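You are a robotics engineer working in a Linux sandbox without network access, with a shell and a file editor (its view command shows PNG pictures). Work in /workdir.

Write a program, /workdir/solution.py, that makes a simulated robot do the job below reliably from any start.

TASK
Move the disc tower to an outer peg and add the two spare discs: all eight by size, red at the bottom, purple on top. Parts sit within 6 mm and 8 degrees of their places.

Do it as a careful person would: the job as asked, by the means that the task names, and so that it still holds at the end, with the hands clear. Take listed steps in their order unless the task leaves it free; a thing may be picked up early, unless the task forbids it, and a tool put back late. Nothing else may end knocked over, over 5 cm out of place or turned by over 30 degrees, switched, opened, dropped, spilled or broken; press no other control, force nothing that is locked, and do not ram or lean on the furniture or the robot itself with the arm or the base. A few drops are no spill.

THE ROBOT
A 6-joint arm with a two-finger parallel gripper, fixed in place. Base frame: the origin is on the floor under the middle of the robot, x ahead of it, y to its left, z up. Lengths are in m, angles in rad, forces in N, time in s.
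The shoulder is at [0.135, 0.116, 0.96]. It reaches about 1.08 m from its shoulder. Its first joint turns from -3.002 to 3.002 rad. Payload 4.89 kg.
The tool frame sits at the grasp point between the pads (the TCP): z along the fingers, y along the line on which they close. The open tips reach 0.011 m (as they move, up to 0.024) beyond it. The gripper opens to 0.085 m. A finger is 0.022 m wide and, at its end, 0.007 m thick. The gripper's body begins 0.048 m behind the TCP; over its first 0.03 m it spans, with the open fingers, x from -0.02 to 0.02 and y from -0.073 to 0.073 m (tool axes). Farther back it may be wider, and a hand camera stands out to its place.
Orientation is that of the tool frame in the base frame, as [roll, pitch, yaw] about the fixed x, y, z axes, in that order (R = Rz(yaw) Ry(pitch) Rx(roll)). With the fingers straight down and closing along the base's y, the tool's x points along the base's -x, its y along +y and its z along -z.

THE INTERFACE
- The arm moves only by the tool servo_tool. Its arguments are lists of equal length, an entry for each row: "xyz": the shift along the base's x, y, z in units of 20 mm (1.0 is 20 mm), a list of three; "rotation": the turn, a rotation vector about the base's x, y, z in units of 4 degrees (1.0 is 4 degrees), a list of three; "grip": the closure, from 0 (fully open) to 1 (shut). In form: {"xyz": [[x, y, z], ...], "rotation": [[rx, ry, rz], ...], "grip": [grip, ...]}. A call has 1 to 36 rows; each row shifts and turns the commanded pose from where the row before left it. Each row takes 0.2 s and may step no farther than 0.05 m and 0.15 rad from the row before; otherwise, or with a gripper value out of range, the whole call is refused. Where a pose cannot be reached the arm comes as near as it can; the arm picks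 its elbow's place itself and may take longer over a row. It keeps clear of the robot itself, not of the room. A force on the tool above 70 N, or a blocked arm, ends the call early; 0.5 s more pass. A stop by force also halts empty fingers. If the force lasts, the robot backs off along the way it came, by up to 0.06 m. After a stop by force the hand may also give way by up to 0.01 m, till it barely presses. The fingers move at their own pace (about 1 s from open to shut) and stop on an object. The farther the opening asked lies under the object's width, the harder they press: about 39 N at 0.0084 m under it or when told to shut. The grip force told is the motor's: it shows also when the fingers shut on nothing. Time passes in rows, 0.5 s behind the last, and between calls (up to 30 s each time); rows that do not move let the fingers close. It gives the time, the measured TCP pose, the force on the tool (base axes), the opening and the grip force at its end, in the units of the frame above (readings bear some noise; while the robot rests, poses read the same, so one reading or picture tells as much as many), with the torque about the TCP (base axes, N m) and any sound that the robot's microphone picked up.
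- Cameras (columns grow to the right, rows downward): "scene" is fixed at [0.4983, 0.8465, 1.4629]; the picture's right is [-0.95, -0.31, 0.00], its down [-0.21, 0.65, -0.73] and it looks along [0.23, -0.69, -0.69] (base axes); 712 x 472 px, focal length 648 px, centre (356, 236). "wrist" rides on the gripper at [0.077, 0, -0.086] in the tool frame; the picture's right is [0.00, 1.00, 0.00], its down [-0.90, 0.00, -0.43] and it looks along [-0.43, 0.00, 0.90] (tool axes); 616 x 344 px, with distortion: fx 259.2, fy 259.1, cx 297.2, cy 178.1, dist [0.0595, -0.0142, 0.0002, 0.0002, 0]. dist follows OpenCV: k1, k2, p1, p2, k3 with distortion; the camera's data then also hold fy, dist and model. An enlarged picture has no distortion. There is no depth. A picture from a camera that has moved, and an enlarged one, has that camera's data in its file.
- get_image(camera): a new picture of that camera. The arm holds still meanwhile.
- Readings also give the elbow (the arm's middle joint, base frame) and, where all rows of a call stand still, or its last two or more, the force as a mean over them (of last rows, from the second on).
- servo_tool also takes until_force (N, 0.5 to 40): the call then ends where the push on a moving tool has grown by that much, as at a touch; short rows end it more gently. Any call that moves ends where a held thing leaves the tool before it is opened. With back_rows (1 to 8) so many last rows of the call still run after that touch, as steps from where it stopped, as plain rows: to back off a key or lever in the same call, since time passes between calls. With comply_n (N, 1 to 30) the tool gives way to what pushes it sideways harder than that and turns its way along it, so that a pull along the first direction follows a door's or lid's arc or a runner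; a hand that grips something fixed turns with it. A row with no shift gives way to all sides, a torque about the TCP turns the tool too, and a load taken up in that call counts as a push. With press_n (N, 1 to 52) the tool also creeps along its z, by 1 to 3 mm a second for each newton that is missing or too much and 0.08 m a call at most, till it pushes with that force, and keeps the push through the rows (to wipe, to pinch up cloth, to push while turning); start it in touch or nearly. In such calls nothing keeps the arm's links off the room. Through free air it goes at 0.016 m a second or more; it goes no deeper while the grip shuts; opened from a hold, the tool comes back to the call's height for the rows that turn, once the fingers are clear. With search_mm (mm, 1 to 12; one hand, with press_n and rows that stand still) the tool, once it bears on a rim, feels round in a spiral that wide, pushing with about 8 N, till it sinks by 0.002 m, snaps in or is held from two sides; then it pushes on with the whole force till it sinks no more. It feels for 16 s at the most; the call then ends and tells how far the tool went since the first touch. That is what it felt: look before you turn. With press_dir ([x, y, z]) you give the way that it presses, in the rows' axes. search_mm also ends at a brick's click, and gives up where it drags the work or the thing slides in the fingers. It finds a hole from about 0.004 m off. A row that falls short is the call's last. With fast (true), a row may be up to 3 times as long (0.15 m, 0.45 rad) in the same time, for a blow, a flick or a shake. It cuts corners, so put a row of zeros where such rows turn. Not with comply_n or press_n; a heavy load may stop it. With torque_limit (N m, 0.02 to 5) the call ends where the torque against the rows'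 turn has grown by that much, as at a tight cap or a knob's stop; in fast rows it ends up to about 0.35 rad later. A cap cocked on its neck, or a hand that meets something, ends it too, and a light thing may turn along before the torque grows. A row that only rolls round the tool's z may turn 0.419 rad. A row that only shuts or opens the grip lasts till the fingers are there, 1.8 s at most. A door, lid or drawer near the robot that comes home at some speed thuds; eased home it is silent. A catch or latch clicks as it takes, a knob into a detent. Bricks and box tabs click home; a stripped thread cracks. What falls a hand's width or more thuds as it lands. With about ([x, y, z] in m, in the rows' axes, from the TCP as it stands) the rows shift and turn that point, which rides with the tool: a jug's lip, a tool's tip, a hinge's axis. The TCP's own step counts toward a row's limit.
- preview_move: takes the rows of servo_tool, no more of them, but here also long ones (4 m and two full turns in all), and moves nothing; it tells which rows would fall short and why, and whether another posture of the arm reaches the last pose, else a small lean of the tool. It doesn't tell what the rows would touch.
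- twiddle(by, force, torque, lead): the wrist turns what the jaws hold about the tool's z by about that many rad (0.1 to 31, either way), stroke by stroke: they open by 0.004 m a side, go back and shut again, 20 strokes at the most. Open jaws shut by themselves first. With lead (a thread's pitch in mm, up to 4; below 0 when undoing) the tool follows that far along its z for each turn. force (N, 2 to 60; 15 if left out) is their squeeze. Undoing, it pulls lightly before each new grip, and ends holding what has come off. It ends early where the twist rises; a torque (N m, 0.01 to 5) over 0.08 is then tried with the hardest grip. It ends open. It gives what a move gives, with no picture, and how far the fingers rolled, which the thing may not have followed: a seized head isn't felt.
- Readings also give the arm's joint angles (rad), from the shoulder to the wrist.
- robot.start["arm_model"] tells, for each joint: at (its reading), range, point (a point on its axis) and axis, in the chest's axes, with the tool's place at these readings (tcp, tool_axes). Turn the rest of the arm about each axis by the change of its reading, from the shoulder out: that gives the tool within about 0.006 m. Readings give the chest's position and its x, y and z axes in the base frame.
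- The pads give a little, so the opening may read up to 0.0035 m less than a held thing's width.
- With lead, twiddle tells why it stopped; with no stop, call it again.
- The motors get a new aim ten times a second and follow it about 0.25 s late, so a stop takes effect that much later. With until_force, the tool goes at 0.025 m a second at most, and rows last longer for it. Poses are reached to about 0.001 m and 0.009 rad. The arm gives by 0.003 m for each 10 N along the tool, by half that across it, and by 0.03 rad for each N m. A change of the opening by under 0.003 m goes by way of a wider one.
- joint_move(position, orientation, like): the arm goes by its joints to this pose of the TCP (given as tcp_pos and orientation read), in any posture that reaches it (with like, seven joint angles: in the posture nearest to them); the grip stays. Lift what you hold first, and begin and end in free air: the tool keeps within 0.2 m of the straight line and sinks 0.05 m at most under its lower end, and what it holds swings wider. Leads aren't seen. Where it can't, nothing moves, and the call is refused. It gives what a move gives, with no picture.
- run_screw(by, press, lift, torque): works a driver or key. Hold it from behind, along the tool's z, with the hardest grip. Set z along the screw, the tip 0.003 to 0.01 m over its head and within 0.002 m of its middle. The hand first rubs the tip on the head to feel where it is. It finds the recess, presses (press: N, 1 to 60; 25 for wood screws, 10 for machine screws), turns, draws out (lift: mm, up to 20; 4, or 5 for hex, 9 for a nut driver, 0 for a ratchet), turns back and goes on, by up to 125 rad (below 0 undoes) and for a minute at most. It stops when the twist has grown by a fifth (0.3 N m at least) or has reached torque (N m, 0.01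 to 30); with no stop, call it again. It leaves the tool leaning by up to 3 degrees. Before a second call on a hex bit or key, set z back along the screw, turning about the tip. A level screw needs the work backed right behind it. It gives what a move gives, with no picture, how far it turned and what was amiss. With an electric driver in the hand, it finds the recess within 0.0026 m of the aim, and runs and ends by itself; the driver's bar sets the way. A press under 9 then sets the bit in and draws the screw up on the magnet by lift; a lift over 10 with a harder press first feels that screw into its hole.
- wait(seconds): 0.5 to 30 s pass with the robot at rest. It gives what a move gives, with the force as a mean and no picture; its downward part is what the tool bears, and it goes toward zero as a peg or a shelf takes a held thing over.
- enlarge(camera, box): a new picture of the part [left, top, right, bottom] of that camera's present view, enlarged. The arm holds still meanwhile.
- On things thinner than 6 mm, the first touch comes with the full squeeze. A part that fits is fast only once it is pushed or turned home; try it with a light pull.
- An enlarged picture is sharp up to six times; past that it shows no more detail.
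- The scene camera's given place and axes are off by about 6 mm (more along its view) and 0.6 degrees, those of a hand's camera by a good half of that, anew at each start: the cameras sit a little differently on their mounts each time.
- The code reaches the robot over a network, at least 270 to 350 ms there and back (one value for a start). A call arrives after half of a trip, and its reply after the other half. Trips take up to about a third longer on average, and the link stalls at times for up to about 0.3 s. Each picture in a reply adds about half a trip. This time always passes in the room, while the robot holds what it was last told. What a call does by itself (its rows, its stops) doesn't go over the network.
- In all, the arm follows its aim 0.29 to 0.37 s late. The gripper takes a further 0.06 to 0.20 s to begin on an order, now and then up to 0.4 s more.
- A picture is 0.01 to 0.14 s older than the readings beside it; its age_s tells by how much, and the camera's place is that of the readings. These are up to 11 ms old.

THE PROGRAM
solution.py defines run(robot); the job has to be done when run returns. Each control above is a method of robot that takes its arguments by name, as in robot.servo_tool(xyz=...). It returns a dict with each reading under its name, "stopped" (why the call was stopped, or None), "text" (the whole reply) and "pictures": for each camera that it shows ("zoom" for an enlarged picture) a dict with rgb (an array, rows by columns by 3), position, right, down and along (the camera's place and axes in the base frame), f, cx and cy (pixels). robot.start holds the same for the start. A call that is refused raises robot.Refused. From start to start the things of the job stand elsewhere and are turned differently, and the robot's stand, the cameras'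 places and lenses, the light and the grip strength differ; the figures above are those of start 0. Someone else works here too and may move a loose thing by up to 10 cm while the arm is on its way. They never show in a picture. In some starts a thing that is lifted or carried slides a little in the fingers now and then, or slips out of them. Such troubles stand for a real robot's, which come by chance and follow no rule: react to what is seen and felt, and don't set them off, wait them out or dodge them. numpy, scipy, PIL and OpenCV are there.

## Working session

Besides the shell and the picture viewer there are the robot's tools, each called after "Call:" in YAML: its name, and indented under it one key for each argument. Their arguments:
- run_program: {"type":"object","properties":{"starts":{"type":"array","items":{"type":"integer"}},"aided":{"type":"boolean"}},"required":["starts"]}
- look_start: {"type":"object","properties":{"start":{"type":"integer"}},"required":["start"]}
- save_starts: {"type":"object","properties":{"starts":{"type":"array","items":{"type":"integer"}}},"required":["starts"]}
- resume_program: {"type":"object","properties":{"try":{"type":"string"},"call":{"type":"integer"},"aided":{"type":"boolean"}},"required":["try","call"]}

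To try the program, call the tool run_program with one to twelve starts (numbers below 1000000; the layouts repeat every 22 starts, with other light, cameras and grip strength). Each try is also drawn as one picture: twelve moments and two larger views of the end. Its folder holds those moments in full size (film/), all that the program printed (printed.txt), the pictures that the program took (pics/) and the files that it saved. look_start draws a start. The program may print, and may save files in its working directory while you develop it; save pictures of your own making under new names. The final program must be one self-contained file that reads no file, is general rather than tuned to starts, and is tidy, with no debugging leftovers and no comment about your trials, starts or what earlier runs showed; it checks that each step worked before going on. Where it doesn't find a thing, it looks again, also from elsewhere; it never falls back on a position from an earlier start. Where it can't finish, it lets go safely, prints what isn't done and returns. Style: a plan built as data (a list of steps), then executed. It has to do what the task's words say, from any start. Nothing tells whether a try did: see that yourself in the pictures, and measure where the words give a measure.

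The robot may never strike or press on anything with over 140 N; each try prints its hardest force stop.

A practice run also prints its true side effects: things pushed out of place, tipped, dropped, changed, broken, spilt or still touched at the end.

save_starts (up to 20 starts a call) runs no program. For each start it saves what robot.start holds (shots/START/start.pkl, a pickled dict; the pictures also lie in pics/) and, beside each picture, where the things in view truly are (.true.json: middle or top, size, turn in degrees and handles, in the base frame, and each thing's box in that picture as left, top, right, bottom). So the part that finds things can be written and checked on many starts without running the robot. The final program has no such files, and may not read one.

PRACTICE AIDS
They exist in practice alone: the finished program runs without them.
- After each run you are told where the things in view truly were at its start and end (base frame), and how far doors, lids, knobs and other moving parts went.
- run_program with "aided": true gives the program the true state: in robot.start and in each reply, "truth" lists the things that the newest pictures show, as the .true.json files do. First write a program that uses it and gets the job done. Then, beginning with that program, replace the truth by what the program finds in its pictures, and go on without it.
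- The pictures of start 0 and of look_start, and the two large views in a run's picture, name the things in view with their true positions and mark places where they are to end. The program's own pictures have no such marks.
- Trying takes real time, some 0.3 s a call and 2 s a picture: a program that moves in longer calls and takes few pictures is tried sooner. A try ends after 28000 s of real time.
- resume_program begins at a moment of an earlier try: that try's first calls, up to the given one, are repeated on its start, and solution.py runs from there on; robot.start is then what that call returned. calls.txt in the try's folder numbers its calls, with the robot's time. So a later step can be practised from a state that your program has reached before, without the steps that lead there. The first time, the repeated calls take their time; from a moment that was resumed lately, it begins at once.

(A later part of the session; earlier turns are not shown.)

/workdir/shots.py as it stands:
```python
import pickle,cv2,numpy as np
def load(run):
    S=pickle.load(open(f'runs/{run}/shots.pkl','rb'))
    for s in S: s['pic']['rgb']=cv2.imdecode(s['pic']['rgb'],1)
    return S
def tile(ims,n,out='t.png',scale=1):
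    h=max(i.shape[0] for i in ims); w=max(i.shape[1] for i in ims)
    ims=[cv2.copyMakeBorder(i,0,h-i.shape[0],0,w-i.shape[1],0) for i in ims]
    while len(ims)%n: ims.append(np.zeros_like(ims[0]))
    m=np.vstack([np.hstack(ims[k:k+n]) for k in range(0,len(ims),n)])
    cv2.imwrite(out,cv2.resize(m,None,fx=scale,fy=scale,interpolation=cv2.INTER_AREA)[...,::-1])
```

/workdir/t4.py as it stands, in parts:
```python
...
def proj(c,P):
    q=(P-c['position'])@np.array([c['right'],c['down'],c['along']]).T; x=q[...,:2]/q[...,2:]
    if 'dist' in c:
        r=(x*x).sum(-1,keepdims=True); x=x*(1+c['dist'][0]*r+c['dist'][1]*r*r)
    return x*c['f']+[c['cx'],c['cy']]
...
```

```bash
mkdir -p /workdir/src && cd /workdir && cat > src/a_model.py <<'E'
import cv2
import numpy as np
from scipy.spatial.transform import Rotation

# ---------------------------------------------------------------- the game and the hand (m, rad)

UP = np.array([0.0, 0.0, 1.0])
TABLE = 0.78
PLANK = np.array([0.201, 0.079, 0.0122])
PEG_TOP, PEG_PITCH, PEG_RADIUS = 0.145, 0.0685, 0.0054
THICK = 0.0153
RIM = THICK / 2
DISCS = ["red", "blue", "orange", "large green", "yellow", "pink", "small green", "purple"]
RADIUS = {name: (0.063 - 0.00465 * rank) / 2 for rank, name in enumerate(DISCS)}
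# Hue range (degrees), saturation range and least brightness of each surface.
PAINT = {
    "red": (-4, 8, 0.45, 1, 0.2),
    "blue": (192, 220, 0.38, 1, 0.18),
    "orange": (10, 28, 0.5, 1, 0.2),
    "large green": (80, 128, 0.45, 1, 0.12),
    "yellow": (48, 64, 0.48, 1, 0.25),
    "pink": (-20, -2, 0.38, 1, 0.2),
    "small green": (60, 102, 0.28, 0.62, 0.22),
    "purple": (255, 290, 0.32, 1, 0.15),
    "peg": (22, 62, 0.22, 0.55, 0.3),
    "plank": (-180, 180, 0, 0.3, 0.5),
}
FULL_OPENING = 0.0854


def unit(v):
    return v / np.maximum(np.linalg.norm(v, axis=-1, keepdims=True), 1e-9)


def heading(angle):
    return np.stack([np.cos(angle), np.sin(angle), np.zeros_like(angle)], axis=-1)


def turn(vector):
    return Rotation.from_rotvec(vector).as_matrix()


def circle(count):
    return heading(np.arange(count) * 2 * np.pi / count)


def fingertip(opening):
    """How far the fingertips reach beyond the TCP; they swing on links as they close."""
    return np.sqrt(0.0575 ** 2 - (0.037 - (FULL_OPENING - opening) / 2) ** 2) - 0.033


def finger_boxes(opening):
    """Both fingers as boxes (lowest corner, highest corner) in the tool frame."""
    z, y = fingertip(opening), opening / 2
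    one = np.array([[(-0.011, y, z - 0.040), (0.011, y + 0.0075, z)],
                    [(-0.010, y, z - 0.045), (0.010, y + 0.014, z - 0.005)],
                    [(-0.014, y, z - 0.058), (0.014, y + 0.031, z - 0.044)]])
    return np.vstack([one, np.sort(one * [1, -1, 1], axis=1)])


def hand_boxes(opening):
    """Fingers, gripper body, flange and camera as boxes in the tool frame."""
    y = max(opening / 2 + 0.031, 0.068)
    return np.vstack([finger_boxes(opening),
                      [[(-0.020, -y, -0.100), (0.020, y, fingertip(opening) - 0.058)],
                       [(-0.040, -0.040, -0.290), (0.040, 0.040, -0.085)],
                       [(-0.056, -0.019, -0.125), (-0.030, 0.019, -0.083)],
                       [(0.030, -0.008, -0.125), (0.080, 0.008, -0.092)],
                       [(0.064, -0.016, -0.121), (0.091, 0.016, -0.081)],
                       [(0.080, -0.016, -0.115), (0.098, 0.016, -0.092)]]])


def as_balls(centres, radius):
    return np.c_[centres, np.full(len(centres), radius)]


class Disc:
    """A flat ring with a rounded rim."""

    def __init__(self, name, centre, axes=np.eye(3)):
        self.name, self.radius = name, RADIUS[name]
        self.centre, self.axes = np.array(centre, float), axes

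    def lean(self):
        return np.arccos(min(abs(self.axes[2, 2]), 1.0))

    def bodies(self):
        """Its volume as balls (x, y, z, radius), by name of body."""
        ring = (self.radius - RIM) * circle(16) @ self.axes.T
        return {self.name: as_balls(self.centre + np.vstack([ring, ring[::2] / 2]), RIM)}

    def outline(self, eye):
        """Points on its silhouette and their outward normals: (body, paint, points, normals)."""
        axis, core = self.axes[:, 2], self.radius - RIM
        sight = unit(self.centre - eye)
        side = unit(np.cross(sight, axis + 1e-4))
        flat = circle(64) * [max(abs(sight @ axis), 0.05) ** 0.7, 1, 0]
        normals = flat[:, :1] * side + flat[:, 1:2] * np.cross(side, sight)
        points = self.centre
        for _ in range(4):
            ray = unit(points - eye)
            normals = unit(normals - ray * np.sum(normals * ray, axis=-1, keepdims=True))
            points = self.centre + core * unit(normals - np.outer(normals @ axis, axis)) + RIM * normals
        return [(self.name, self.name, points, normals)]


class Board:
    """The plank with its pegs -1, 0 and 1; its centre is that of its underside."""

    name = "board"

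    def __init__(self, centre, axes):
        self.centre, self.axes = np.array(centre, float), axes

    def peg(self, index, height):
        return self.centre + index * PEG_PITCH * self.axes[:, 0] + np.multiply.outer(height, self.axes[:, 2])

    def seat(self, index, level):
        return self.peg(index, PLANK[2] + THICK * (level + 0.5))

    def bodies(self):
        half = PLANK / 2 - PLANK[2] / 2
        grid = [(x, y, PLANK[2] / 2) for x in np.linspace(-half[0], half[0], 24)
                for y in np.linspace(-half[1], half[1], 9)]
        heights = np.arange(PEG_TOP - PEG_RADIUS, PLANK[2], -0.005)
        return {"plank": as_balls(self.centre + grid @ self.axes.T, PLANK[2] / 2),
                **{index: as_balls(self.peg(index, heights), PEG_RADIUS) for index in (-1, 0, 1)}}

    def outline(self, eye):
        pieces = []
        for index in (-1, 0, 1):
            shaft = self.peg(index, np.linspace(PLANK[2] + 0.006, PEG_TOP - 0.009, 20))
            cap = self.peg(index, PEG_TOP - PEG_RADIUS)
            side = unit(np.cross(cap - eye, self.axes[:, 2]))
            arc = circle(16)[1:8]
            over = arc[:, :1] * side + arc[:, 1:2] * unit(np.cross(side, cap - eye))
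            normals = np.vstack([[side] * 20, [-side] * 20, over])
            pieces.append((index, "peg", np.vstack([shaft, shaft, [cap] * 7]) + PEG_RADIUS * normals, normals))
        for across, along, count in ((0, 1, 10), (1, 0, 24)):
            for sign in (-1, 1):
                outward = sign * self.axes[:, across]
                middle = self.centre + outward * PLANK[across] / 2
                if outward @ (eye - middle) < 0:
                    middle = middle + PLANK[2] * self.axes[:, 2]
                points = middle + np.outer(np.linspace(-1, 1, count) * (PLANK[along] / 2 - 0.006), self.axes[:, along])
                normal = unit(np.cross(self.axes[:, along], middle - eye))
                pieces.append(("plank", "plank", points, np.tile(normal * np.sign(normal @ outward), (count, 1))))
        return pieces


E
cat > src/b_vision.py <<'E'
# ---------------------------------------------------------------- seeing

# How freely a fit may shift (x, y, z) and turn (about x, y, z) a thing.
FLAT = np.array([0.05, 0.05, 1e-6, 1e-6, 1e-6, 0.3])
FREE = np.array([0.05, 0.05, 0.01, 0.2, 0.2, 1e-6])
MOUNT = np.array([0.004, 0.004, 0.004, 0.007, 0.007, 0.007])


def likeness(colours, paint):
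    """From 0 to 1, how well each colour (RGB, 0 to 1) matches a paint."""
    hue_low, hue_high, pale, vivid, dark = PAINT[paint]
    hue, saturation, value = cv2.cvtColor(colours, cv2.COLOR_RGB2HSV).transpose(2, 0, 1)
    hue_off = np.abs((hue - (hue_low + hue_high) / 2 + 180) % 360 - 180) - (hue_high - hue_low) / 2
    misses = hue_off / 8, (pale - saturation) / 0.15, (saturation - vivid) / 0.15, 2.5 * (1 - value / dark)
    return np.prod([np.clip(1 - miss, 0, 1) for miss in misses], axis=0)


class Mount:
    """How a camera truly sits against its stated place, in its own axes."""

    def __init__(self):
        self.shift, self.turn = np.zeros(3), np.eye(3)


class View:
    """A picture with the camera that took it; `fingers` are the corners of boxes that block its sight."""

    def __init__(self, picture, mount, fingers=()):
        self.picture, self.mount = picture, mount
        self.rgb = cv2.GaussianBlur(np.asarray(picture["rgb"], np.float32) / 255, (0, 0), 0.6)
        self.stated_axes = np.array([picture["right"], picture["down"], picture["along"]]).T
        self.clear = np.zeros(self.rgb.shape[:2], np.uint8)
        self.clear[3:-3, 3:-3] = 1
        self.in_frame = self.clear.copy()
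        for corners in fingers:
            hull = cv2.convexHull(self.pixels(corners).astype(np.int32))
            cv2.fillConvexPoly(self.clear, hull, 0)
            cv2.polylines(self.clear, [hull], True, 0, 15)

    @property
    def eye(self):
        return self.picture["position"] + self.stated_axes @ self.mount.shift

    @property
    def axes(self):
        return self.stated_axes @ self.mount.turn

    def pixels(self, points):
        camera = self.picture
        local = (points - self.eye) @ self.axes
        x, y = np.moveaxis(np.clip(local[..., :2] / np.maximum(local[..., 2:], 1e-3), -1.6, 1.6), -1, 0)
        k1, k2, p1, p2, k3 = camera.get("dist", np.zeros(5))
        r2 = x * x + y * y
        gain = 1 + r2 * (k1 + r2 * (k2 + r2 * k3))
        u = x * gain + 2 * p1 * x * y + p2 * (r2 + 2 * x * x)
        v = y * gain + 2 * p2 * x * y + p1 * (r2 + 2 * y * y)
        found = np.stack([camera["cx"] + camera["f"] * u, camera["cy"] + camera.get("fy", camera["f"]) * v], axis=-1)
        return np.where(local[..., 2:] > 0, found - 0.5, -99).astype(np.float32)

    def sample(self, image, points):
        """Values of an image of this view at a two-dimensional array of points."""
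        return cv2.remap(image, self.pixels(points), None, cv2.INTER_LINEAR)

    def visible(self, points, balls, margin):
        """Which points no ball hides."""
        rays, centres = unit(points - self.eye), balls[:, :3] - self.eye
        along = np.minimum(rays @ centres.T, np.linalg.norm(points - self.eye, axis=1)[:, None])
        miss2 = np.sum(centres ** 2, axis=1) - 2 * along * (rays @ centres.T) + along ** 2
        return np.all(miss2 > (balls[:, 3] + margin) ** 2, axis=1)

    def edges(self, paint, points, normals, reach):
        """Along each normal, the offset (px) and strength (0 to 1) of the edge where the paint ends."""
        pixel = (points - self.eye) @ self.axes[:, 2] / self.picture["f"]
        steps = np.arange(-reach - 2.5, reach + 2.6, 0.5)
        colours = self.sample(self.rgb, points[:, None] + (normals * pixel[:, None])[:, None] * steps[:, None])
        match = likeness(colours, paint)
        vivid = 2 * colours - colours.mean(axis=2, keepdims=True)
        slope = np.linalg.norm(vivid[:, 5:-3] - vivid[:, 3:-5], axis=2)
        drop = np.clip(match[:, :-8] - 0.8 * match[:, 8:], 0, 1)
        before, at, after = slope[:, :-2], slope[:, 1:-1], slope[:, 2:]
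        strength = (at >= before) * (at > after) * np.sqrt(np.minimum(at / 0.3, 1)) * drop[:, 1:-1]
        rows, best = np.arange(len(points)), np.argmax(strength / (1 + (steps[5:-5] / reach) ** 2), axis=1)
        nudge = (after - before)[rows, best] / np.maximum((4 * at - 2 * before - 2 * after)[rows, best], 1e-6)
        return steps[5:-5][best] + 0.5 * np.clip(nudge, -0.5, 0.5), np.minimum(strength[rows, best] / 0.4, 1), pixel

    def measure(self, part, others, reach, in_hand=False):
        """A part's visible outline here: points, normals, edge offsets, strengths and pixel sizes."""
        bodies = {name: balls for thing in [*others, part] for name, balls in thing.bodies().items()}
        found = []
        for body, paint, points, normals in part.outline(self.eye):
            balls = np.vstack([np.empty((0, 4))] + [balls for name, balls in bodies.items() if name != body])
            margin = 1.5 * np.linalg.norm(part.centre - self.eye) / self.picture["f"]
            seen = self.sample(self.in_frame if in_hand else self.clear, points[None])[0] > 0
            seen &= self.visible(points, balls, margin)
            if seen.any():
                found.append(np.column_stack([points[seen], normals[seen],
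                                              *self.edges(paint, points[seen], normals[seen], reach)]))
        found = np.vstack([np.empty((0, 9))] + found)
        return found[:, :3], found[:, 3:6], *found[:, 6:].T


def fit(parts, views, others=(), freedom=FLAT, reach=10, mount=None, in_hand=False):
    """Move the parts, and the mount if one is given, until their outlines lie on the edges in the views."""
    spread = np.r_[np.tile(freedom, len(parts)), MOUNT]
    total = np.zeros(len(spread))
    for near in (reach, reach, 0.6 * reach, 0.4 * reach, 3, 2, 2):
        near = max(round(near), 2)
        rows, offsets, strengths = [], [], []
        for view in views:
            for slot, part in enumerate(parts):
                around = [thing for thing in [*others, *parts] if thing is not part]
                points, normals, offset, strength, pixel = view.measure(part, around, near, in_hand)
                row = np.zeros((len(points), len(spread)))
                row[:, 6 * slot:6 * slot + 6] = np.c_[normals, np.cross(points - part.centre, normals)]
                if view.mount is mount:
                    row[:, -6:] = -np.c_[normals @ view.axes, np.cross(points - view.eye, normals) @ view.axes]
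                rows.append(row / pixel[:, None] * spread)
                offsets.append(offset)
                strengths.append(strength)
        rows, offsets, strengths = np.vstack(rows), np.hstack(offsets), np.hstack(strengths)
        step = np.zeros(len(spread))
        for scale in (1, 0.5, 0.25, 0.25):
            weighted = rows.T * strengths / (1 + ((offsets - rows @ step) / (scale * near)) ** 2) / (0.3 * near) ** 2
            step = np.linalg.solve(weighted @ rows + np.eye(len(spread)), weighted @ offsets - total)
        total += step
        moves = (step * spread).reshape(-1, 2, 3)
        for part, (shift, twist) in zip(parts, moves):
            part.centre, part.axes = part.centre + shift, turn(twist) @ part.axes
        if mount:
            mount.shift, mount.turn = mount.shift + mount.turn @ moves[-1, 0], mount.turn @ turn(moves[-1, 1])


def support(part, view, others=(), slack=1.0, in_hand=False):
    """The share of a part's visible outline that lies on an edge of its paint; None if too little shows."""
    _, _, offset, strength, _ = view.measure(part, others, max(2, round(2 * slack)), in_hand)
    return np.mean(strength * (np.abs(offset) < slack)) if len(offset) >= 20 else None


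E
cat > h.py <<'E'
import numpy as np,cv2,pickle,json,time
exec(open('src/a_model.py').read()); exec(open('src/b_vision.py').read())
from shots import load,tile
def corners(p,R,w):
    import itertools
    return [p+np.array(list(itertools.product(*b.T)))@R.T for b in finger_boxes(w)]
def mkview(s,mount): return View(s['pic'],mount,corners(s['p'],s['R'],s['w']) if s['cam']=='wrist' else ())
def tparts(T):
    out={}
    if 'wooden peg board' in T:
        b=T['wooden peg board']; out['board']=Board(np.r_[b['centre'][:2],TABLE],turn(UP*np.radians(b['yaw'])))
    for n in DISCS:
        if n+' disc' in T:
            c=np.array(T[n+' disc']['centre'],float)
            if abs(c[2]-TABLE-RIM)<.0011: c[2]=TABLE+RIM
            else:
                l=(c[2]-TABLE-PLANK[2]-RIM)/THICK
                if abs(l-round(l))<.07: c[2]=TABLE+PLANK[2]+RIM+THICK*round(l)
            out[n]=Disc(n,c)
    return out
def draw(view,parts,others=(),k=3,reach=2,in_hand=False,crop=True):
    im=cv2.resize(view.picture['rgb'],None,fx=k,fy=k,interpolation=cv2.INTER_CUBIC); im[cv2.resize(view.clear,None,fx=k,fy=k)==0]//=2; A=[]
    for p in parts:
        P,N,o,s,px=view.measure(p,[q for q in [*others,*parts] if q is not p],reach,in_hand)
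        if not len(P): continue
        uv=(view.pixels(P)+.5)*k-.5; A.append(uv)
        for u,a,b in zip(uv,o,s): cv2.circle(im,(int(u[0]*16),int(u[1]*16)),20,(0,255,255) if abs(a)<1 and b>.5 else (255,0,255),-1,16,4)
    if crop and A:
        A=np.vstack(A); lo=np.maximum(A.min(0)-20,0).astype(int); hi=(A.max(0)+20).astype(int); im=im[lo[1]:hi[1],lo[0]:hi[0]]
    return im
E
cat > t5.py <<'E'
from h import *
np.set_printoptions(precision=2,suppress=True,linewidth=160)
ims=[]
for r in ['007_start0','010_start3','010_start5','010_start7','010_start13','010_start14','010_start18']:
    S=load(r); m=Mount(); C=[s for s in S if s['tag'] in('survey','calib')][:5]; V=[mkview(s,m) for s in C]
    T=tparts(C[0]['truth']); P=tparts(C[0]['truth']); t=time.time()
    free=[P[n] for n in('board','red','purple','small green') if n in P]; oth=[p for p in P.values() if p not in free]
    fit(free,V,oth,mount=m)
    print(r,round(time.time()-t,2),m.shift*1000,np.degrees(Rotation.from_matrix(m.turn).as_rotvec()),[((p.centre-T[p.name].centre)*1000)[:2] for p in free])
    print('   ',[[None if (x:=support(p,v,[q for q in P.values() if q is not p])) is None else round(float(x),2) for v in V] for p in free])
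    if r in('007_start0','010_start5','010_start14'): ims+=[draw(V[k],[P['board'],P['small green']],[q for q in P.values() if q.name not in('board','small green')]) for k in(1,3,4)]
tile(ims,3)
E
python t5.py
```

```text
007_start0 0.77 [-1.23 -1.21  1.2 ] [-0.12 -0.04 -0.03] [array([ 1.17, -0.58]), array([-0.31,  0.27]), array([ 0.78, -0.94]), array([ 1.95, -0.51])]
    [[0.84, 0.83, 0.85, 0.9, 0.91], [1.0, None, 1.0, None, None], [1.0, 1.0, None, None, 0.95], [0.94, 0.94, 0.96, 0.99, 0.95]]
010_start3 0.51 [ 1.76 -0.63  2.33] [ 0.44  0.14 -0.41] [array([1.06, 0.89]), array([-0.25,  1.53]), array([ 1.21, -0.1 ]), array([0.91, 0.23])]
    [[0.99, 0.97, 0.99, 0.96, 1.0], [1.0, None, 0.88, 1.0, None], [1.0, 1.0, 1.0, 1.0, 1.0], [0.96, 1.0, 0.99, 1.0, 1.0]]
010_start5 0.46 [ 1.31 -4.02 -0.62] [-0.37  0.17  0.15] [array([0.99, 0.06]), array([-0.25,  0.68]), array([ 1.95, -0.45]), array([1.6 , 1.03])]
    [[0.76, 0.64, 0.75, 0.74, 0.71], [1.0, None, 0.92, 0.98, None], [1.0, 1.0, 1.0, 1.0, 1.0], [0.95, 0.98, 0.94, 0.99, 0.99]]
010_start7 0.71 [ 3.1   0.04 -5.26] [ 0.38 -0.06 -0.08] [array([ 1.22, -0.2 ]), array([-0.24,  0.44]), array([ 0.1 , -0.42]), array([ 0.67, -0.78])]
    [[0.9, 0.97, 0.88, 0.9, 0.99], [1.0, None, 0.95, 1.0, None], [0.95, 0.97, None, None, 0.92], [0.98, 1.0, 0.96, 0.9, 0.98]]
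010_start13 0.59 [-0.17 -0.3  -6.12] [ 0.28  0.14 -0.22] [array([ 1.31, -0.76]), array([ 0.13, -0.44]), array([ 1.58, -0.97]), array([ 1.56, -0.13])]
    [[0.87, 0.91, 0.83, 0.92, 0.97], [1.0, None, 1.0, 1.0, None], [1.0, 0.94, 0.98, 1.0, 1.0], [0.96, 0.98, 0.98, 1.0, 0.93]]
010_start14 0.51 [-4.23 -1.8  -1.93] [-0.    0.03  0.04] [array([ 0.15, -1.55]), array([-1.34, -1.77]), array([ 0.32, -3.37]), array([ 0.39, -1.99])]
    [[0.94, 0.94, 0.96, 0.92, 0.98], [1.0, None, 0.98, 1.0, None], [1.0, 0.91, None, 1.0, 0.91], [0.96, 0.98, 0.97, 0.91, 1.0]]
010_start18 0.5 [ 0.09 -2.03 -1.72] [ 0.01 -0.31  0.05] [array([-1.54, -0.67]), array([-1.8,  0.3]), array([-1.75, -1.67]), array([-1.02, -0.07])]
    [[0.99, 0.9, 0.98, 0.95, 0.94], [1.0, 1.0, 1.0, 1.0, 0.97], [1.0, 1.0, 1.0, 1.0, 0.9], [1.0, 0.96, 0.98, 0.9, 0.98]]
```

View /workdir/t.png

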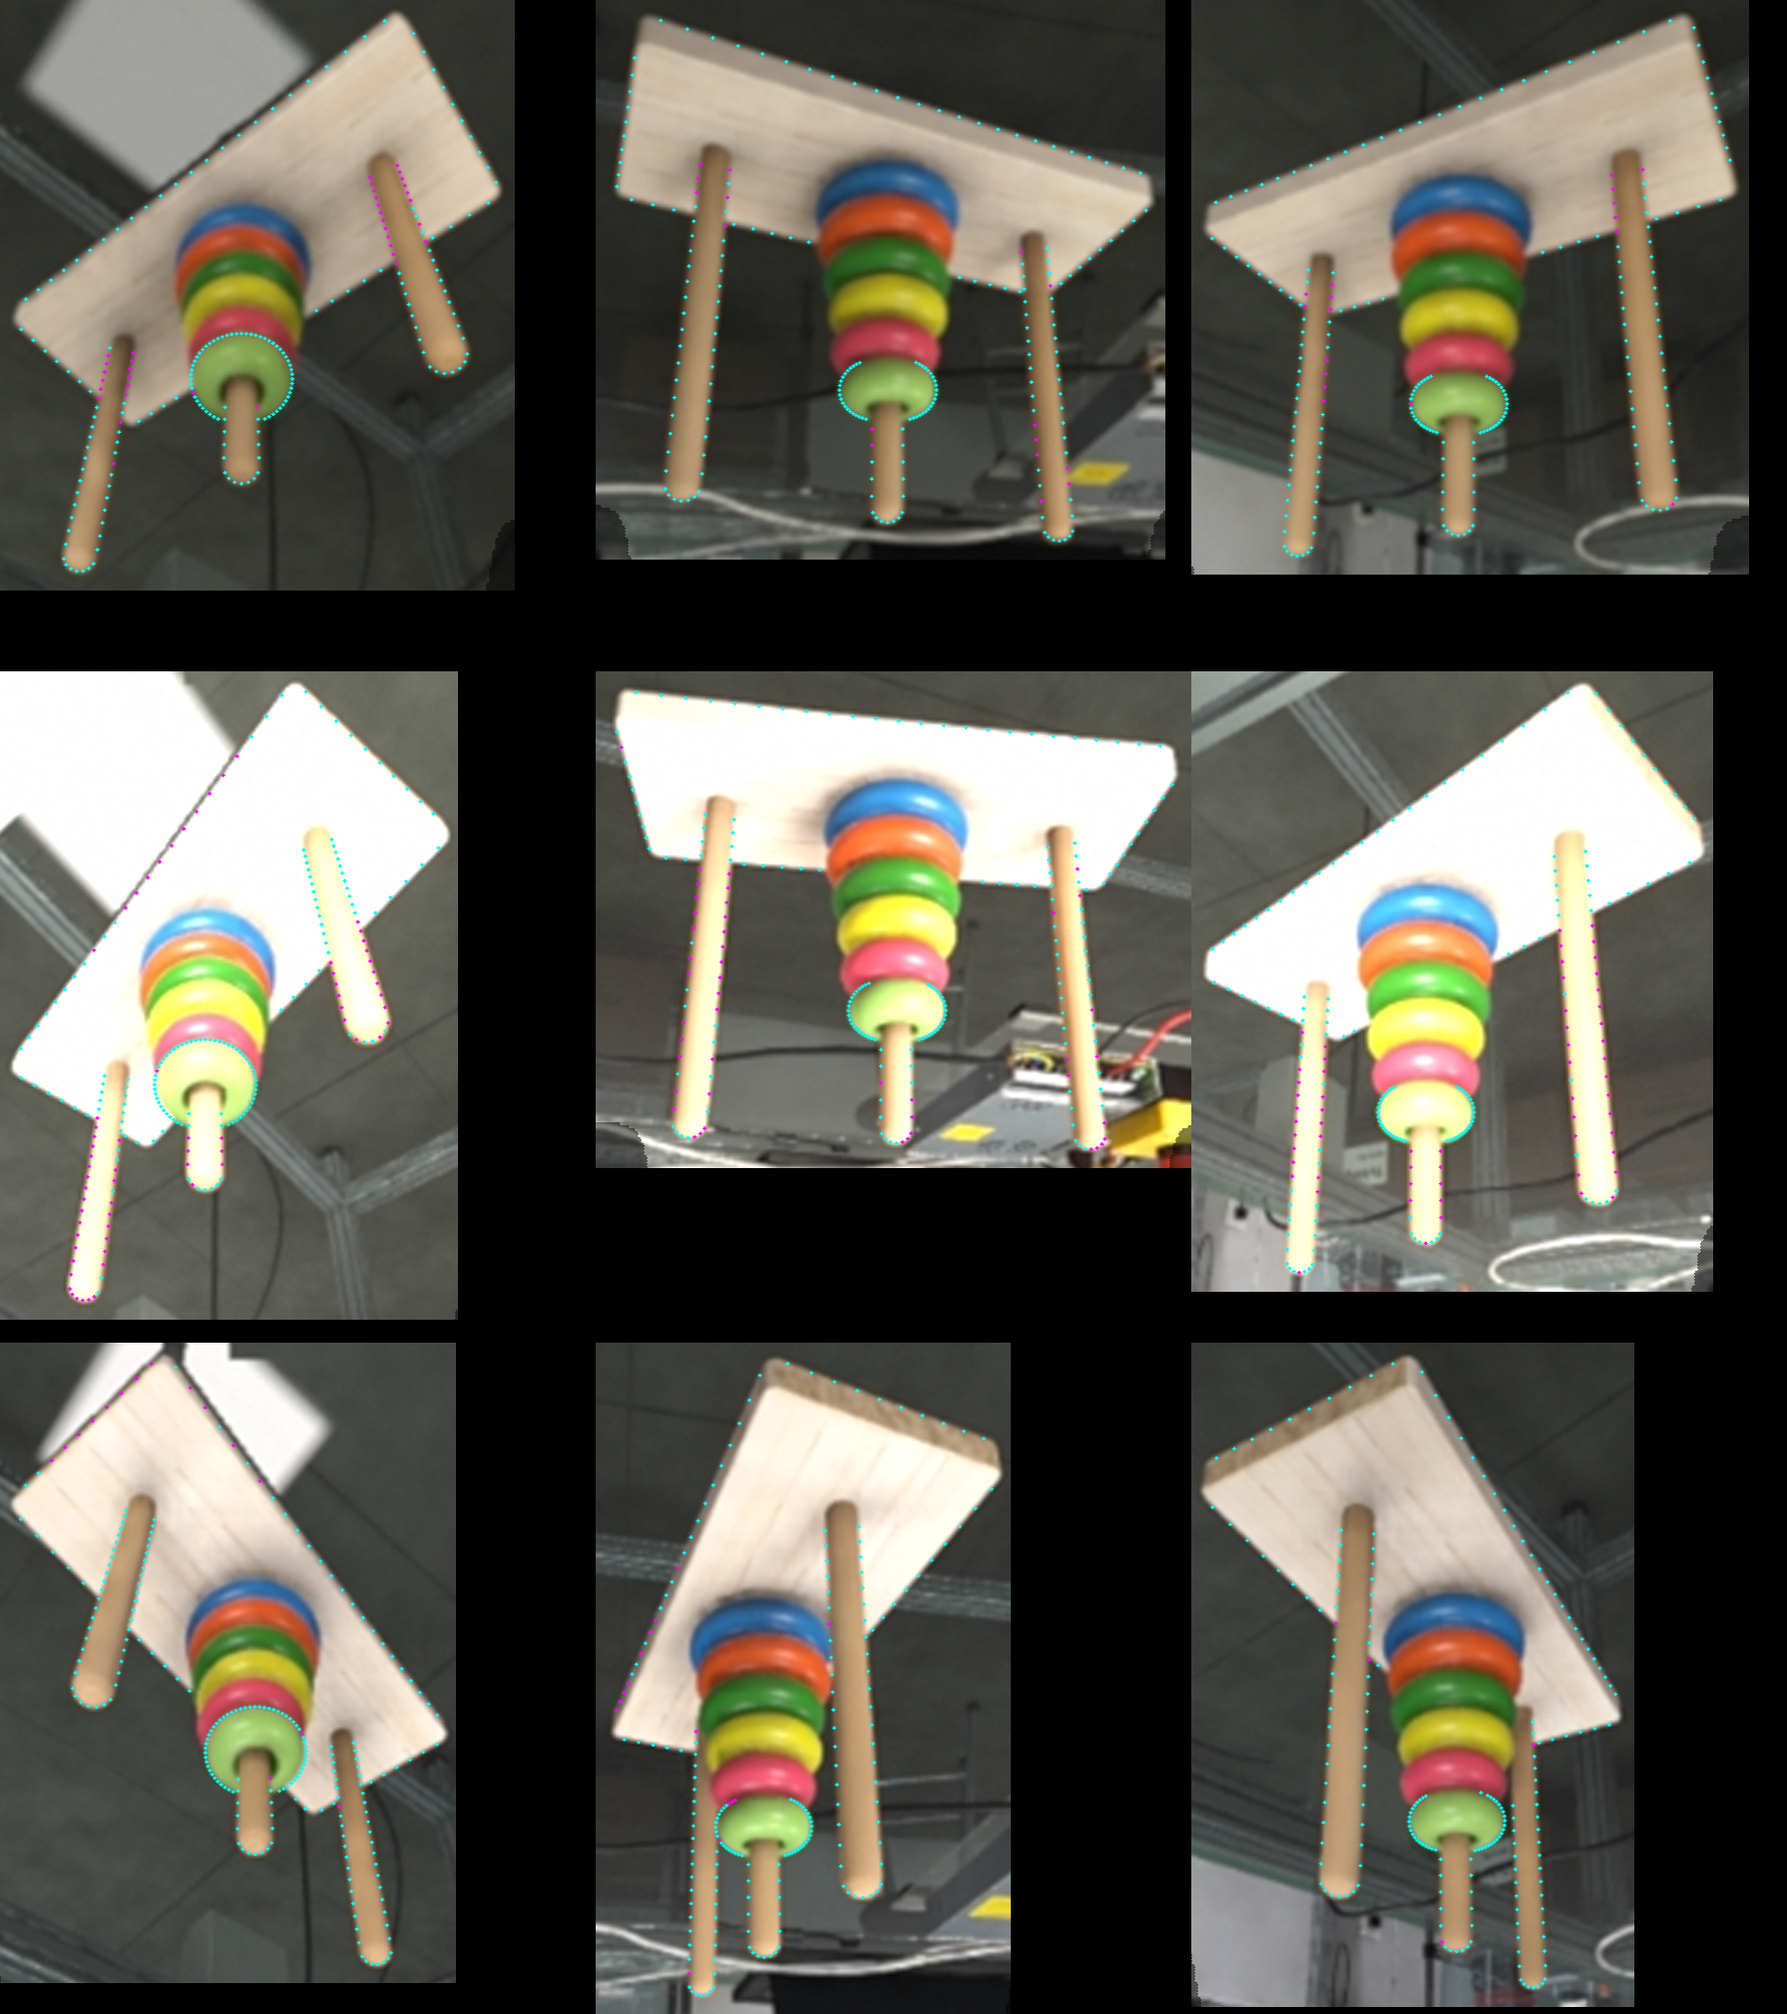

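```bash
cd /workdir && cat > t6.py <<'E'
import h,sys
from h import *
import scipy.sparse as sp, scipy.sparse.linalg as sl
np.set_printoptions(precision=2,suppress=True,linewidth=170)
G=h.__dict__
names=['L','W','T','top','pitch','pr','thick']+DISCS
def get(n): 
    return {'L':lambda:PLANK[0],'W':lambda:PLANK[1],'T':lambda:PLANK[2],'top':lambda:G['PEG_TOP'],'pitch':lambda:G['PEG_PITCH'],'pr':lambda:G['PEG_RADIUS'],'thick':lambda:G['THICK']}.get(n,lambda:RADIUS[n])()
def add(n,d):
    if n in('L','W','T'): PLANK['LWT'.index(n)]+=d
    elif n=='thick': G['THICK']+=d; G['RIM']+=d/2
    elif n in RADIUS: RADIUS[n]+=d
    else: G[{'top':'PEG_TOP','pitch':'PEG_PITCH','pr':'PEG_RADIUS'}[n]]+=d
def outl(p,eye):
    if p.name!='board':
        p.radius=RADIUS[p.name]; p.centre[2]=TABLE+G['RIM']+(0 if p.level is None else PLANK[2]+p.level*G['THICK'])
    return p.outline(eye)
runs=['007_start0','010_start3','010_start5','010_start7','010_start13','010_start14','010_start18','007_start13']
data=[]
for r in runs:
    S=[s for s in load(r) if s['tag'].split()[0] in('survey','calib','prepick','placed','final')]; m=Mount(); groups=[]
    for k,s in enumerate(S):
        if k==0 or k>=5:
            P=tparts(s['truth'])
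            for p in P.values():
                if p.name!='board': p.level=None if p.centre[2]<TABLE+.012 else round((p.centre[2]-TABLE-.0122-.00765)/.0153)
            groups.append((P,[]))
        groups[-1][1].append(mkview(s,m))
    P,V=groups[0]; fit(list(P.values()),V,mount=m)
    for P,V in groups[1:]: fit(list(P.values()),V,reach=6)
    data.append([m,groups,0.,0.])
pickle.dump(0,open('/dev/null','wb'))
for it in range(4):
    I,J,X,R,W=[],[],[],[],[]; n=len(names); prior=[.002]*n; row=0; ups=[]; rec=[]
    for d in data:
        m,groups,bias,fs=d; mi=n; n+=8; prior+=[.004]*3+[.007]*3+[.3,.01 if len(sys.argv)>1 else 1e-7]; ups.append((mi,d))
        for gi,(P,V) in enumerate(groups):
            for p in P.values():
                pi=n; n+=3; prior+=[.005,.005,.05]; ups.append((pi,p))
                for v in V:
                    base=outl(p,v.eye); dv=[]
                    for nm in names:
                        if (p.name=='board' and nm in names[:6]) or (p.name!='board' and nm in('T','thick',p.name)): add(nm,1e-5); dv.append(outl(p,v.eye)); add(nm,-1e-5)
                        else: dv.append(None)
                    outl(p,v.eye); bodies={a:b for t in P.values() for a,b in t.bodies().items()}
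                    for bi,(body,paint,pts,N) in enumerate(base):
                        balls=np.vstack([np.empty((0,4))]+[b for a,b in bodies.items() if a!=body])
                        k=(v.sample(v.clear,pts[None])[0]>0)&v.visible(pts,balls,2*np.linalg.norm(p.centre-v.eye)/259)
                        if k.sum()<3: continue
                        o,s,px=v.edges(paint,pts[k],N[k],2); A=np.zeros((k.sum(),len(names)+11)); Pk,Nk=pts[k],N[k]
                        for j,x in enumerate(dv):
                            if x is not None: A[:,j]=((x[bi][2]-pts)[k]*Nk).sum(1)/1e-5
                        A[:,-11:-5]=-np.c_[Nk@v.axes,np.cross(Pk-v.eye,Nk)@v.axes]; A[:,-5]=px; A[:,-4]=(((Pk-v.eye)@v.axes)[:,:2]*(Nk@v.axes)[:,:2]).sum(1)
                        A[:,-3:]=np.c_[Nk[:,:2],np.cross(Pk-p.centre,Nk)[:,2]]; A/=px[:,None]; o=o-bias
                        cols=np.r_[np.arange(len(names)),mi+np.arange(8),pi+np.arange(3)]
                        I.append(np.repeat(row+np.arange(len(o)),len(cols))); J.append(np.tile(cols,len(o))); X.append(A.ravel()); R.append(o); W.append(s*s/(1+(o/.4)**2)*(3 if gi==0 else 1)); row+=len(o)
                        rec+=[(p.name if p.name!='board' else paint,nz,oo,q,ss,j) for nz,oo,q,ss,j in zip(Nk[:,2],o,px,s,np.where(k)[0])]
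    A=sp.csr_matrix((np.hstack(X),(np.hstack(I),np.hstack(J))),shape=(row,n)); R=np.hstack(R); W=np.hstack(W)/.09
    x=sl.spsolve((A.T@sp.diags(W)@A+sp.diags(1/np.array(prior)**2)).tocsc(),A.T@(W*R))
    for j,nm in enumerate(names): add(nm,x[j])
    for i,o in ups:
        if isinstance(o,list):
            m=o[0]; m.shift=m.shift+m.turn@x[i:i+3]; m.turn=m.turn@turn(x[i+3:i+6]); o[2]+=x[i+6]; o[3]+=x[i+7]
            for P,V in o[1]:
                for v in V: v.picture['f']*=1+x[i+7]; v.picture['fy']*=1+x[i+7]
        else: o.centre[:2]+=x[i:i+2]; o.axes=turn(UP*x[i+2])@o.axes
    print('mad',np.median(np.abs(R)),{nm:round(get(nm)*1000,2) for nm in names},flush=True)
for r,(m,groups,bias,fs) in zip(runs,data):
    T=tparts([s for s in load(r) if s['tag']=='survey'][0]['truth'])
    print(r,m.shift*1000,np.degrees(Rotation.from_matrix(m.turn).as_rotvec()),round(bias,2),round(fs*100,2),[((groups[0][0][k].centre-T[k].centre)*1000)[:2] for k in('board','red','purple')])
for nm in DISCS:
    a=np.array([x[1:] for x in rec if x[0]==nm and x[4]>.7 and x[3]<.0007])
    print(nm,np.array([np.median(a[k,1]*a[k,2])*1000 if (k:=(a[:,0]>=lo)&(a[:,0]<lo+.2)).sum()>10 else np.nan for lo in np.arange(-1,1,.2)]))
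a=np.array([x[1:] for x in rec if x[0]=='peg' and x[4]>.7 and x[3]<.0007]); print(np.array([np.median(a[a[:,4]==j,1]*a[a[:,4]==j,2])*1000 for j in range(47)]))
E
time python t6.py f 2>&1 | sed 's/np.float64//g'
```

```text
mad 0.19891789555549622 {'L': (200.53), 'W': (79.18), 'T': (11.86), 'top': (145.0), 'pitch': (68.21), 'pr': (5.42), 'thick': (15.38), 'red': (31.09), 'blue': (28.74), 'orange': (26.57), 'large green': (24.23), 'yellow': (21.97), 'pink': (19.66), 'small green': (17.21), 'purple': (14.97)}
mad 0.14153359085321426 {'L': (200.41), 'W': (79.23), 'T': (11.78), 'top': (145.0), 'pitch': (68.15), 'pr': (5.41), 'thick': (15.4), 'red': (31.0), 'blue': (28.64), 'orange': (26.49), 'large green': (24.14), 'yellow': (21.92), 'pink': (19.61), 'small green': (17.14), 'purple': (14.89)}
mad 0.1364496504330272 {'L': (200.39), 'W': (79.24), 'T': (11.76), 'top': (145.0), 'pitch': (68.13), 'pr': (5.4), 'thick': (15.41), 'red': (30.98), 'blue': (28.61), 'orange': (26.47), 'large green': (24.11), 'yellow': (21.9), 'pink': (19.6), 'small green': (17.12), 'purple': (14.86)}
mad 0.13628266970086017 {'L': (200.38), 'W': (79.24), 'T': (11.75), 'top': (145.0), 'pitch': (68.13), 'pr': (5.4), 'thick': (15.41), 'red': (30.97), 'blue': (28.6), 'orange': (26.46), 'large green': (24.09), 'yellow': (21.89), 'pink': (19.59), 'small green': (17.11), 'purple': (14.85)}
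007_start0 [-1.22 -0.5   1.78] [ 0.03 -0.02 -0.13] 0.01 0.21 [array([ 1.22, -0.45]), array([0.5 , 0.49]), array([ 0.97, -0.45])]
010_start3 [ 1.91 -0.41  3.06] [ 0.52  0.13 -0.47] -0.02 0.26 [array([1.11, 1.03]), array([0.48, 0.98]), array([0.94, 0.47])]
010_start5 [ 1.36 -3.91 -0.15] [-0.33  0.15  0.12] 0.08 0.24 [array([1.14, 0.15]), array([0.63, 0.18]), array([1.63, 0.08])]
010_start7 [ 3.2   0.19 -4.13] [ 0.44 -0.09 -0.09] -0.01 0.02 [array([ 1.18, -0.27]), array([ 0.47, -0.08]), array([ 0.32, -0.13])]
010_start13 [-0.02 -0.54 -4.39] [ 0.29  0.12 -0.25] -0.05 0.01 [array([ 1.34, -0.72]), array([ 1.33, -0.48]), array([ 1.02, -0.56])]
010_start14 [-4.19 -1.95 -0.71] [0.01 0.03 0.02] -0.01 0.06 [array([ 0.13, -1.55]), array([-0.04, -2.02]), array([ 0.2 , -2.36])]
010_start18 [ 0.19 -2.22 -0.68] [ 0.02 -0.32 -0.02] 0.02 0.09 [array([-1.54, -0.63]), array([-1.22, -0.53]), array([-2.  , -1.18])]
007_start13 [ 0.13 -0.56 -3.84] [ 0.27  0.11 -0.25] -0.03 -0.23 [array([ 1.3 , -0.63]), array([ 1.24, -0.35]), array([ 1.13, -0.53])]
red [-0.01  0.02  0.02  0.02 -0.   -0.02  0.    0.01  0.01  0.03]
blue [-0.   -0.03  0.06  0.07  0.04  0.03  0.06  0.06  0.09  0.09]
orange [ 0.02  0.03  0.01  0.02  0.01 -0.05 -0.02  0.03  0.06  0.08]
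large green [-0.02  0.    0.03 -0.01 -0.08 -0.04  0.07  0.11  0.09 -0.04]
yellow [-0.01  0.    0.01  0.   -0.01 -0.02 -0.02  0.01  0.04 -0.  ]
pink [ 0.02  0.03 -0.01 -0.05 -0.01 -0.   -0.01  0.02  0.03  0.02]
small green [ 0.01  0.01 -0.02 -0.05 -0.04 -0.02 -0.02 -0.    0.02  0.01]
purple [ 0.16  0.09 -0.03 -0.09 -0.14 -0.12 -0.06  0.03  0.12  0.31]
[-0.03 -0.02 -0.04 -0.07 -0.06 -0.05  0.02  0.03  0.04  0.03  0.04  0.02  0.03  0.02  0.03  0.04  0.03  0.02  0.01 -0.01 -0.02 -0.01 -0.03 -0.03 -0.04 -0.06  0.    0.04
  0.04  0.03  0.03  0.04  0.02  0.04  0.03  0.02  0.02  0.03  0.01 -0.01 -0.04  0.05  0.02 -0.06  0.03  0.04 -0.04]
real	1m4.791s
user	1m25.286s
sys	0m5.289s
```

```bash
cd /workdir && sed -i 's/PLANK = np.array(\[0.201, 0.079, 0.0122\])/PLANK = np.array([0.2004, 0.0792, 0.012])/; s/0.145, 0.0685, 0.0054/0.145, 0.0682, 0.0054/; s/THICK = 0.0153/THICK = 0.01535/; s/(0.063 - 0.00465 \* rank)/(0.062 - 0.0046 * rank)/' src/a_model.py && cat > t7.py <<'E'
from h import *
np.set_printoptions(precision=1,suppress=True,linewidth=170)
for r in ['007_start0','010_start3','010_start5','010_start7','010_start13','010_start14','010_start18','007_start13']:
    S=load(r); m=Mount(); C=[s for s in S if s['tag'] in('survey','calib')][:5]; V=[mkview(s,m) for s in C]
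    T=tparts(C[0]['truth']); P=tparts(C[0]['truth'])
    free=[P[n] for n in('board','red','purple','small green') if n in P]; oth=[p for p in P.values() if p not in free]
    fit(free,V,oth,mount=m); print(r,m.shift*1000,(P['board'].centre-T['board'].centre)*1000)
    E={}
    for s in S[5:]:
        tag=s['tag'].split()[0]; nm=s['tag'][len(tag)+1:]
        if tag not in('prepick','placed','held','preplace','lifted'): continue
        v=mkview(s,m); T=tparts(s['truth']); P=tparts(s['truth'])
        if nm not in P: continue
        if tag in('held','lifted','preplace'):
            d=P[nm]; fit([d],[v],freedom=FREE,reach=10 if tag=='preplace' else 25,in_hand=True)
            k=s['R'].T@(d.centre-s['p']); E.setdefault(tag+' y',[]).append(k[1]*1000)
            f=unit(s['R'][:,2]*[1,1,0]); e=(d.centre-T[nm].centre)*1000
            E.setdefault(tag+' fwd,lat,up,dlean,sup',[]).append([e@f,e@s['R'][:,1],e[2],np.degrees(d.lean())-s['truth'][nm+' disc']['tilt'],support(d,v,slack=1 if tag=='preplace' else 2,in_hand=True)])
            if tag!='preplace': continue
            P[nm]=d
        on=np.min([np.linalg.norm((P[nm].centre-P['board'].peg(k,0))[:2]) for k in(-1,0,1)])<.006 if 'board' in P else False
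        p=P['board'] if on else P[nm]; oth=[q for q in P.values() if q is not p]
        fit([p],[v],oth); E.setdefault(('board' if on else 'disc'),[]).append(np.r_[(p.centre-T[p.name].centre)[:2]*1000,support(p,v,oth)])
    for k,a in E.items(): print('    ',k,len(a),np.mean(a,0).round(1),np.std(a,0).round(1))
E
python t7.py
```

```text
007_start0 [-1.2 -0.9  2.2] [ 1.2 -0.5  0. ]
     board 21 [ 0.7 -0.1  0.9] [0.4 0.3 0. ]
     held y 14 -0.7 0.4
     held fwd,lat,up,dlean,sup 14 [ 0.6 -0.5 -0.5  0.1  0.8] [0.7 0.3 0.3 0.3 0.1]
     disc 15 [ 0.6 -0.3  1. ] [0.5 0.3 0. ]
     preplace y 8 -0.7 0.3
     preplace fwd,lat,up,dlean,sup 8 [ 2.  -0.3 -0.5  0.2  0.9] [0.9 0.3 0.4 0.4 0. ]
010_start3 [ 1.9 -0.5  3.5] [1.1 1.  0. ]
     board 5 [0.8 0.7 1. ] [0.1 0.3 0. ]
     lifted y 5 -0.1 0.2
     lifted fwd,lat,up,dlean,sup 5 [ 0.1 -0.2 -0.4  0.3  0.9] [0.4 0.4 0.3 0.1 0.1]
     held y 5 0.0 0.6
     held fwd,lat,up,dlean,sup 5 [ 0.3 -0.2  0.1  0.4  0.8] [0.7 0.5 0.2 0.2 0.1]
     disc 5 [0.7 0.2 1. ] [0.1 0.6 0. ]
010_start5 [ 1.3 -4.   0.6] [1.1 0.2 0. ]
     board 5 [1.5 0.2 0.8] [0.1 0.1 0. ]
     lifted y 5 -1.4 0.2
     lifted fwd,lat,up,dlean,sup 5 [ 0.8 -1.5 -0.7  0.1  0.9] [0.8 0.3 0.1 0.3 0.1]
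     held y 5 -1.1 0.3
     held fwd,lat,up,dlean,sup 5 [ 1.2 -1.2 -0.5  0.2  0.8] [0.4 0.4 0.2 0.2 0.1]
     disc 5 [ 1.3 -0.3  1. ] [0.3 0.3 0.1]
010_start7 [ 3.1  0.3 -4.2] [ 1.2 -0.3  0. ]
     board 5 [1.6 0.3 1. ] [0.2 0.2 0. ]
     lifted y 5 0.8 0.3
     lifted fwd,lat,up,dlean,sup 5 [ 0.5  0.4 -0.3  0.2  0.8] [0.3 0.2 0.3 0.3 0.1]
     held y 5 -0.8 0.2
     held fwd,lat,up,dlean,sup 5 [ 0.  -0.7  0.2  0.2  0.8] [0.8 0.3 0.2 0.2 0. ]
     disc 5 [ 0.4 -0.3  1. ] [0.1 0.2 0. ]
010_start13 [-0.1 -0.2 -5. ] [ 1.3 -0.8 -0. ]
     board 5 [ 1.5 -0.6  0.9] [0.2 0.4 0. ]
     lifted y 5 -1.0 0.2
     lifted fwd,lat,up,dlean,sup 5 [-0.3 -0.8 -0.3  0.7  0.7] [2.5 0.3 0.9 1.  0.2]
     held y 5 -0.5 0.6
     held fwd,lat,up,dlean,sup 5 [-0.3 -0.7  0.3  0.1  0.9] [0.6 0.6 0.1 0.3 0.1]
     disc 5 [1.1 0.1 1. ] [0.4 0.4 0. ]
010_start14 [-4.2 -1.8 -0.9] [ 0.1 -1.5 -0. ]
     board 5 [-0.3 -0.9  1. ] [0.1 0.1 0. ]
     lifted y 5 -0.8 0.1
     lifted fwd,lat,up,dlean,sup 5 [ 0.1 -0.8  0.1  0.3  0.8] [0.6 0.2 0.2 0.1 0.1]
     held y 5 -1.3 0.1
     held fwd,lat,up,dlean,sup 5 [-1.2 -1.5  0.   0.3  0.9] [0.8 0.3 0.3 0.2 0.1]
     disc 5 [-0.1 -1.5  1. ] [0.4 0.2 0. ]
010_start18 [ 0.3 -2.  -0.6] [-1.5 -0.7 -0. ]
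     board 5 [-1.7 -0.6  1. ] [0.1 0.1 0. ]
     lifted y 5 1.1 0.3
     lifted fwd,lat,up,dlean,sup 5 [-1.9  0.8 -0.3  0.1  0.8] [0.2 0.2 0.3 0.3 0.1]
     held y 5 0.2 0.6
     held fwd,lat,up,dlean,sup 5 [-2.1  0.4 -0.1  0.1  0.8] [0.5 0.5 0.2 0.3 0.1]
     disc 5 [-1.6 -0.7  1. ] [0.3 0.2 0. ]
007_start13 [ 0.1 -0.3 -5.1] [ 1.2 -0.7 -0. ]
     board 22 [1.5 0.1 0.9] [0.4 0.7 0.1]
     held y 14 -0.5 0.3
     held fwd,lat,up,dlean,sup 14 [-0.5 -0.6  0.3  0.1  0.9] [1.  0.4 0.3 0.2 0.1]
     disc 15 [ 0.9 -0.1  1. ] [0.3 0.4 0. ]
     preplace y 8 -0.5 0.2
     preplace fwd,lat,up,dlean,sup 8 [ 1.1 -0.4  0.2  0.6  0.9] [1.1 0.3 0.4 0.3 0. ]
```

```bash
cd /workdir && cat > t8.py <<'E'
from h import *
np.set_printoptions(precision=2,suppress=True,linewidth=170)
for r in ['010_start7','010_start5']:
    S=load(r); print(r)
    for s in S[1:22]:
        c=s['pic']; A=np.array([c['right'],c['down'],c['along']]).T; M=s['R'].T@A
        if s is S[1]: M0=M
        print(s['tag'].ljust(22),s['R'].T@(c['position']-s['p'])*1000,np.degrees(Rotation.from_matrix(M@M0.T).as_rotvec()),c['age_s'])
E
python t8.py
```

```text
010_start7
survey                 [ 75.87  -1.49 -86.13] [ 0. -0.  0.] 0.021
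calib                  [ 75.25  -0.68 -85.92] [0.   0.03 0.07] 0.054
calib                  [ 76.25  -1.9  -86.51] [ 0.1   0.01 -0.04] 0.046
calib                  [ 76.04  -1.6  -85.86] [-0.06  0.18  0.06] 0.049
calib                  [ 75.46  -1.17 -85.34] [-0.01  0.13 -0.01] 0.038
prepick small green    [ 76.04  -0.13 -85.25] [0.01 0.02 0.06] 0.031
gripped small green    [ 75.44   0.17 -84.89] [-0.03  0.11  0.05] 0.026
lifted small green     [ 76.25   0.   -84.82] [0.08 0.02 0.05] 0.026
held small green       [ 75.79  -1.3  -85.57] [0.03 0.1  0.08] 0.023
placed small green     [ 75.92  -1.3  -85.26] [0.08 0.09 0.03] 0.026
prepick pink           [ 75.59   0.15 -84.83] [0.1  0.04 0.05] 0.044
gripped pink           [ 75.55   0.24 -84.93] [0.07 0.01 0.05] 0.03
lifted pink            [ 75.92  -0.03 -85.01] [0.08 0.03 0.06] 0.033
held pink              [ 75.64  -1.3  -85.27] [0.06 0.09 0.03] 0.049
placed pink            [ 75.7   -1.22 -85.48] [0.05 0.07 0.07] 0.032
prepick yellow         [ 75.57   0.82 -84.98] [0.01 0.06 0.14] 0.053
gripped yellow         [ 75.74  -0.25 -85.29] [0.02 0.04 0.04] 0.028
lifted yellow          [ 75.64   0.26 -84.91] [0.05 0.08 0.07] 0.041
held yellow            [ 75.4   -1.01 -85.56] [-0.02  0.1   0.04] 0.054
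placed yellow          [ 76.11  -1.16 -85.59] [0.04 0.03 0.04] 0.021
prepick large green    [ 75.53   0.18 -85.16] [-0.02  0.07  0.06] 0.046
010_start5
survey                 [ 75.88  -0.19 -86.13] [ 0.  0. -0.] 0.049
calib                  [ 75.47   0.47 -85.87] [-0.14 -0.07 -0.1 ] 0.043
calib                  [ 75.51  -1.   -85.99] [-0.02  0.16  0.05] 0.02
calib                  [ 75.86  -1.55 -85.52] [-0.21  0.09 -0.08] 0.042
calib                  [ 75.62  -0.1  -85.14] [-0.18 -0.01 -0.11] 0.04
prepick small green    [ 75.86  -0.84 -84.89] [-0.08 -0.1  -0.04] 0.04
gripped small green    [ 75.57  -0.92 -85.24] [-0.08  0.1  -0.09] 0.028
lifted small green     [ 75.65  -0.48 -85.17] [-0.09  0.05 -0.03] 0.034
held small green       [ 75.58  -0.68 -85.39] [-0.12  0.05 -0.11] 0.032
placed small green     [ 75.32  -0.86 -85.2 ] [-0.08  0.06 -0.07] 0.027
prepick pink           [ 76.02  -0.8  -84.8 ] [-0.07  0.07 -0.06] 0.022
gripped pink           [ 75.65  -0.86 -85.28] [-0.04  0.07 -0.05] 0.046
lifted pink            [ 75.79  -0.86 -85.14] [-0.05  0.08 -0.05] 0.026
held pink              [ 75.47  -0.53 -84.91] [-0.19  0.02 -0.07] 0.044
placed pink            [ 75.51   0.04 -85.47] [-0.07 -0.   -0.05] 0.027
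prepick yellow         [ 75.8   -1.   -85.54] [-0.09 -0.02 -0.  ] 0.052
gripped yellow         [ 75.96  -1.   -85.31] [-0.1   0.11 -0.07] 0.041
lifted yellow          [ 75.51  -0.77 -85.14] [-0.04  0.04 -0.02] 0.03
held yellow            [ 75.3   -0.89 -85.1 ] [-0.05  0.07 -0.07] 0.028
placed yellow          [ 75.31  -1.2  -85.09] [-0.17 -0.   -0.09] 0.021
prepick large green    [ 75.74  -1.41 -85.22] [-0.21  0.09 -0.03] 0.051
```

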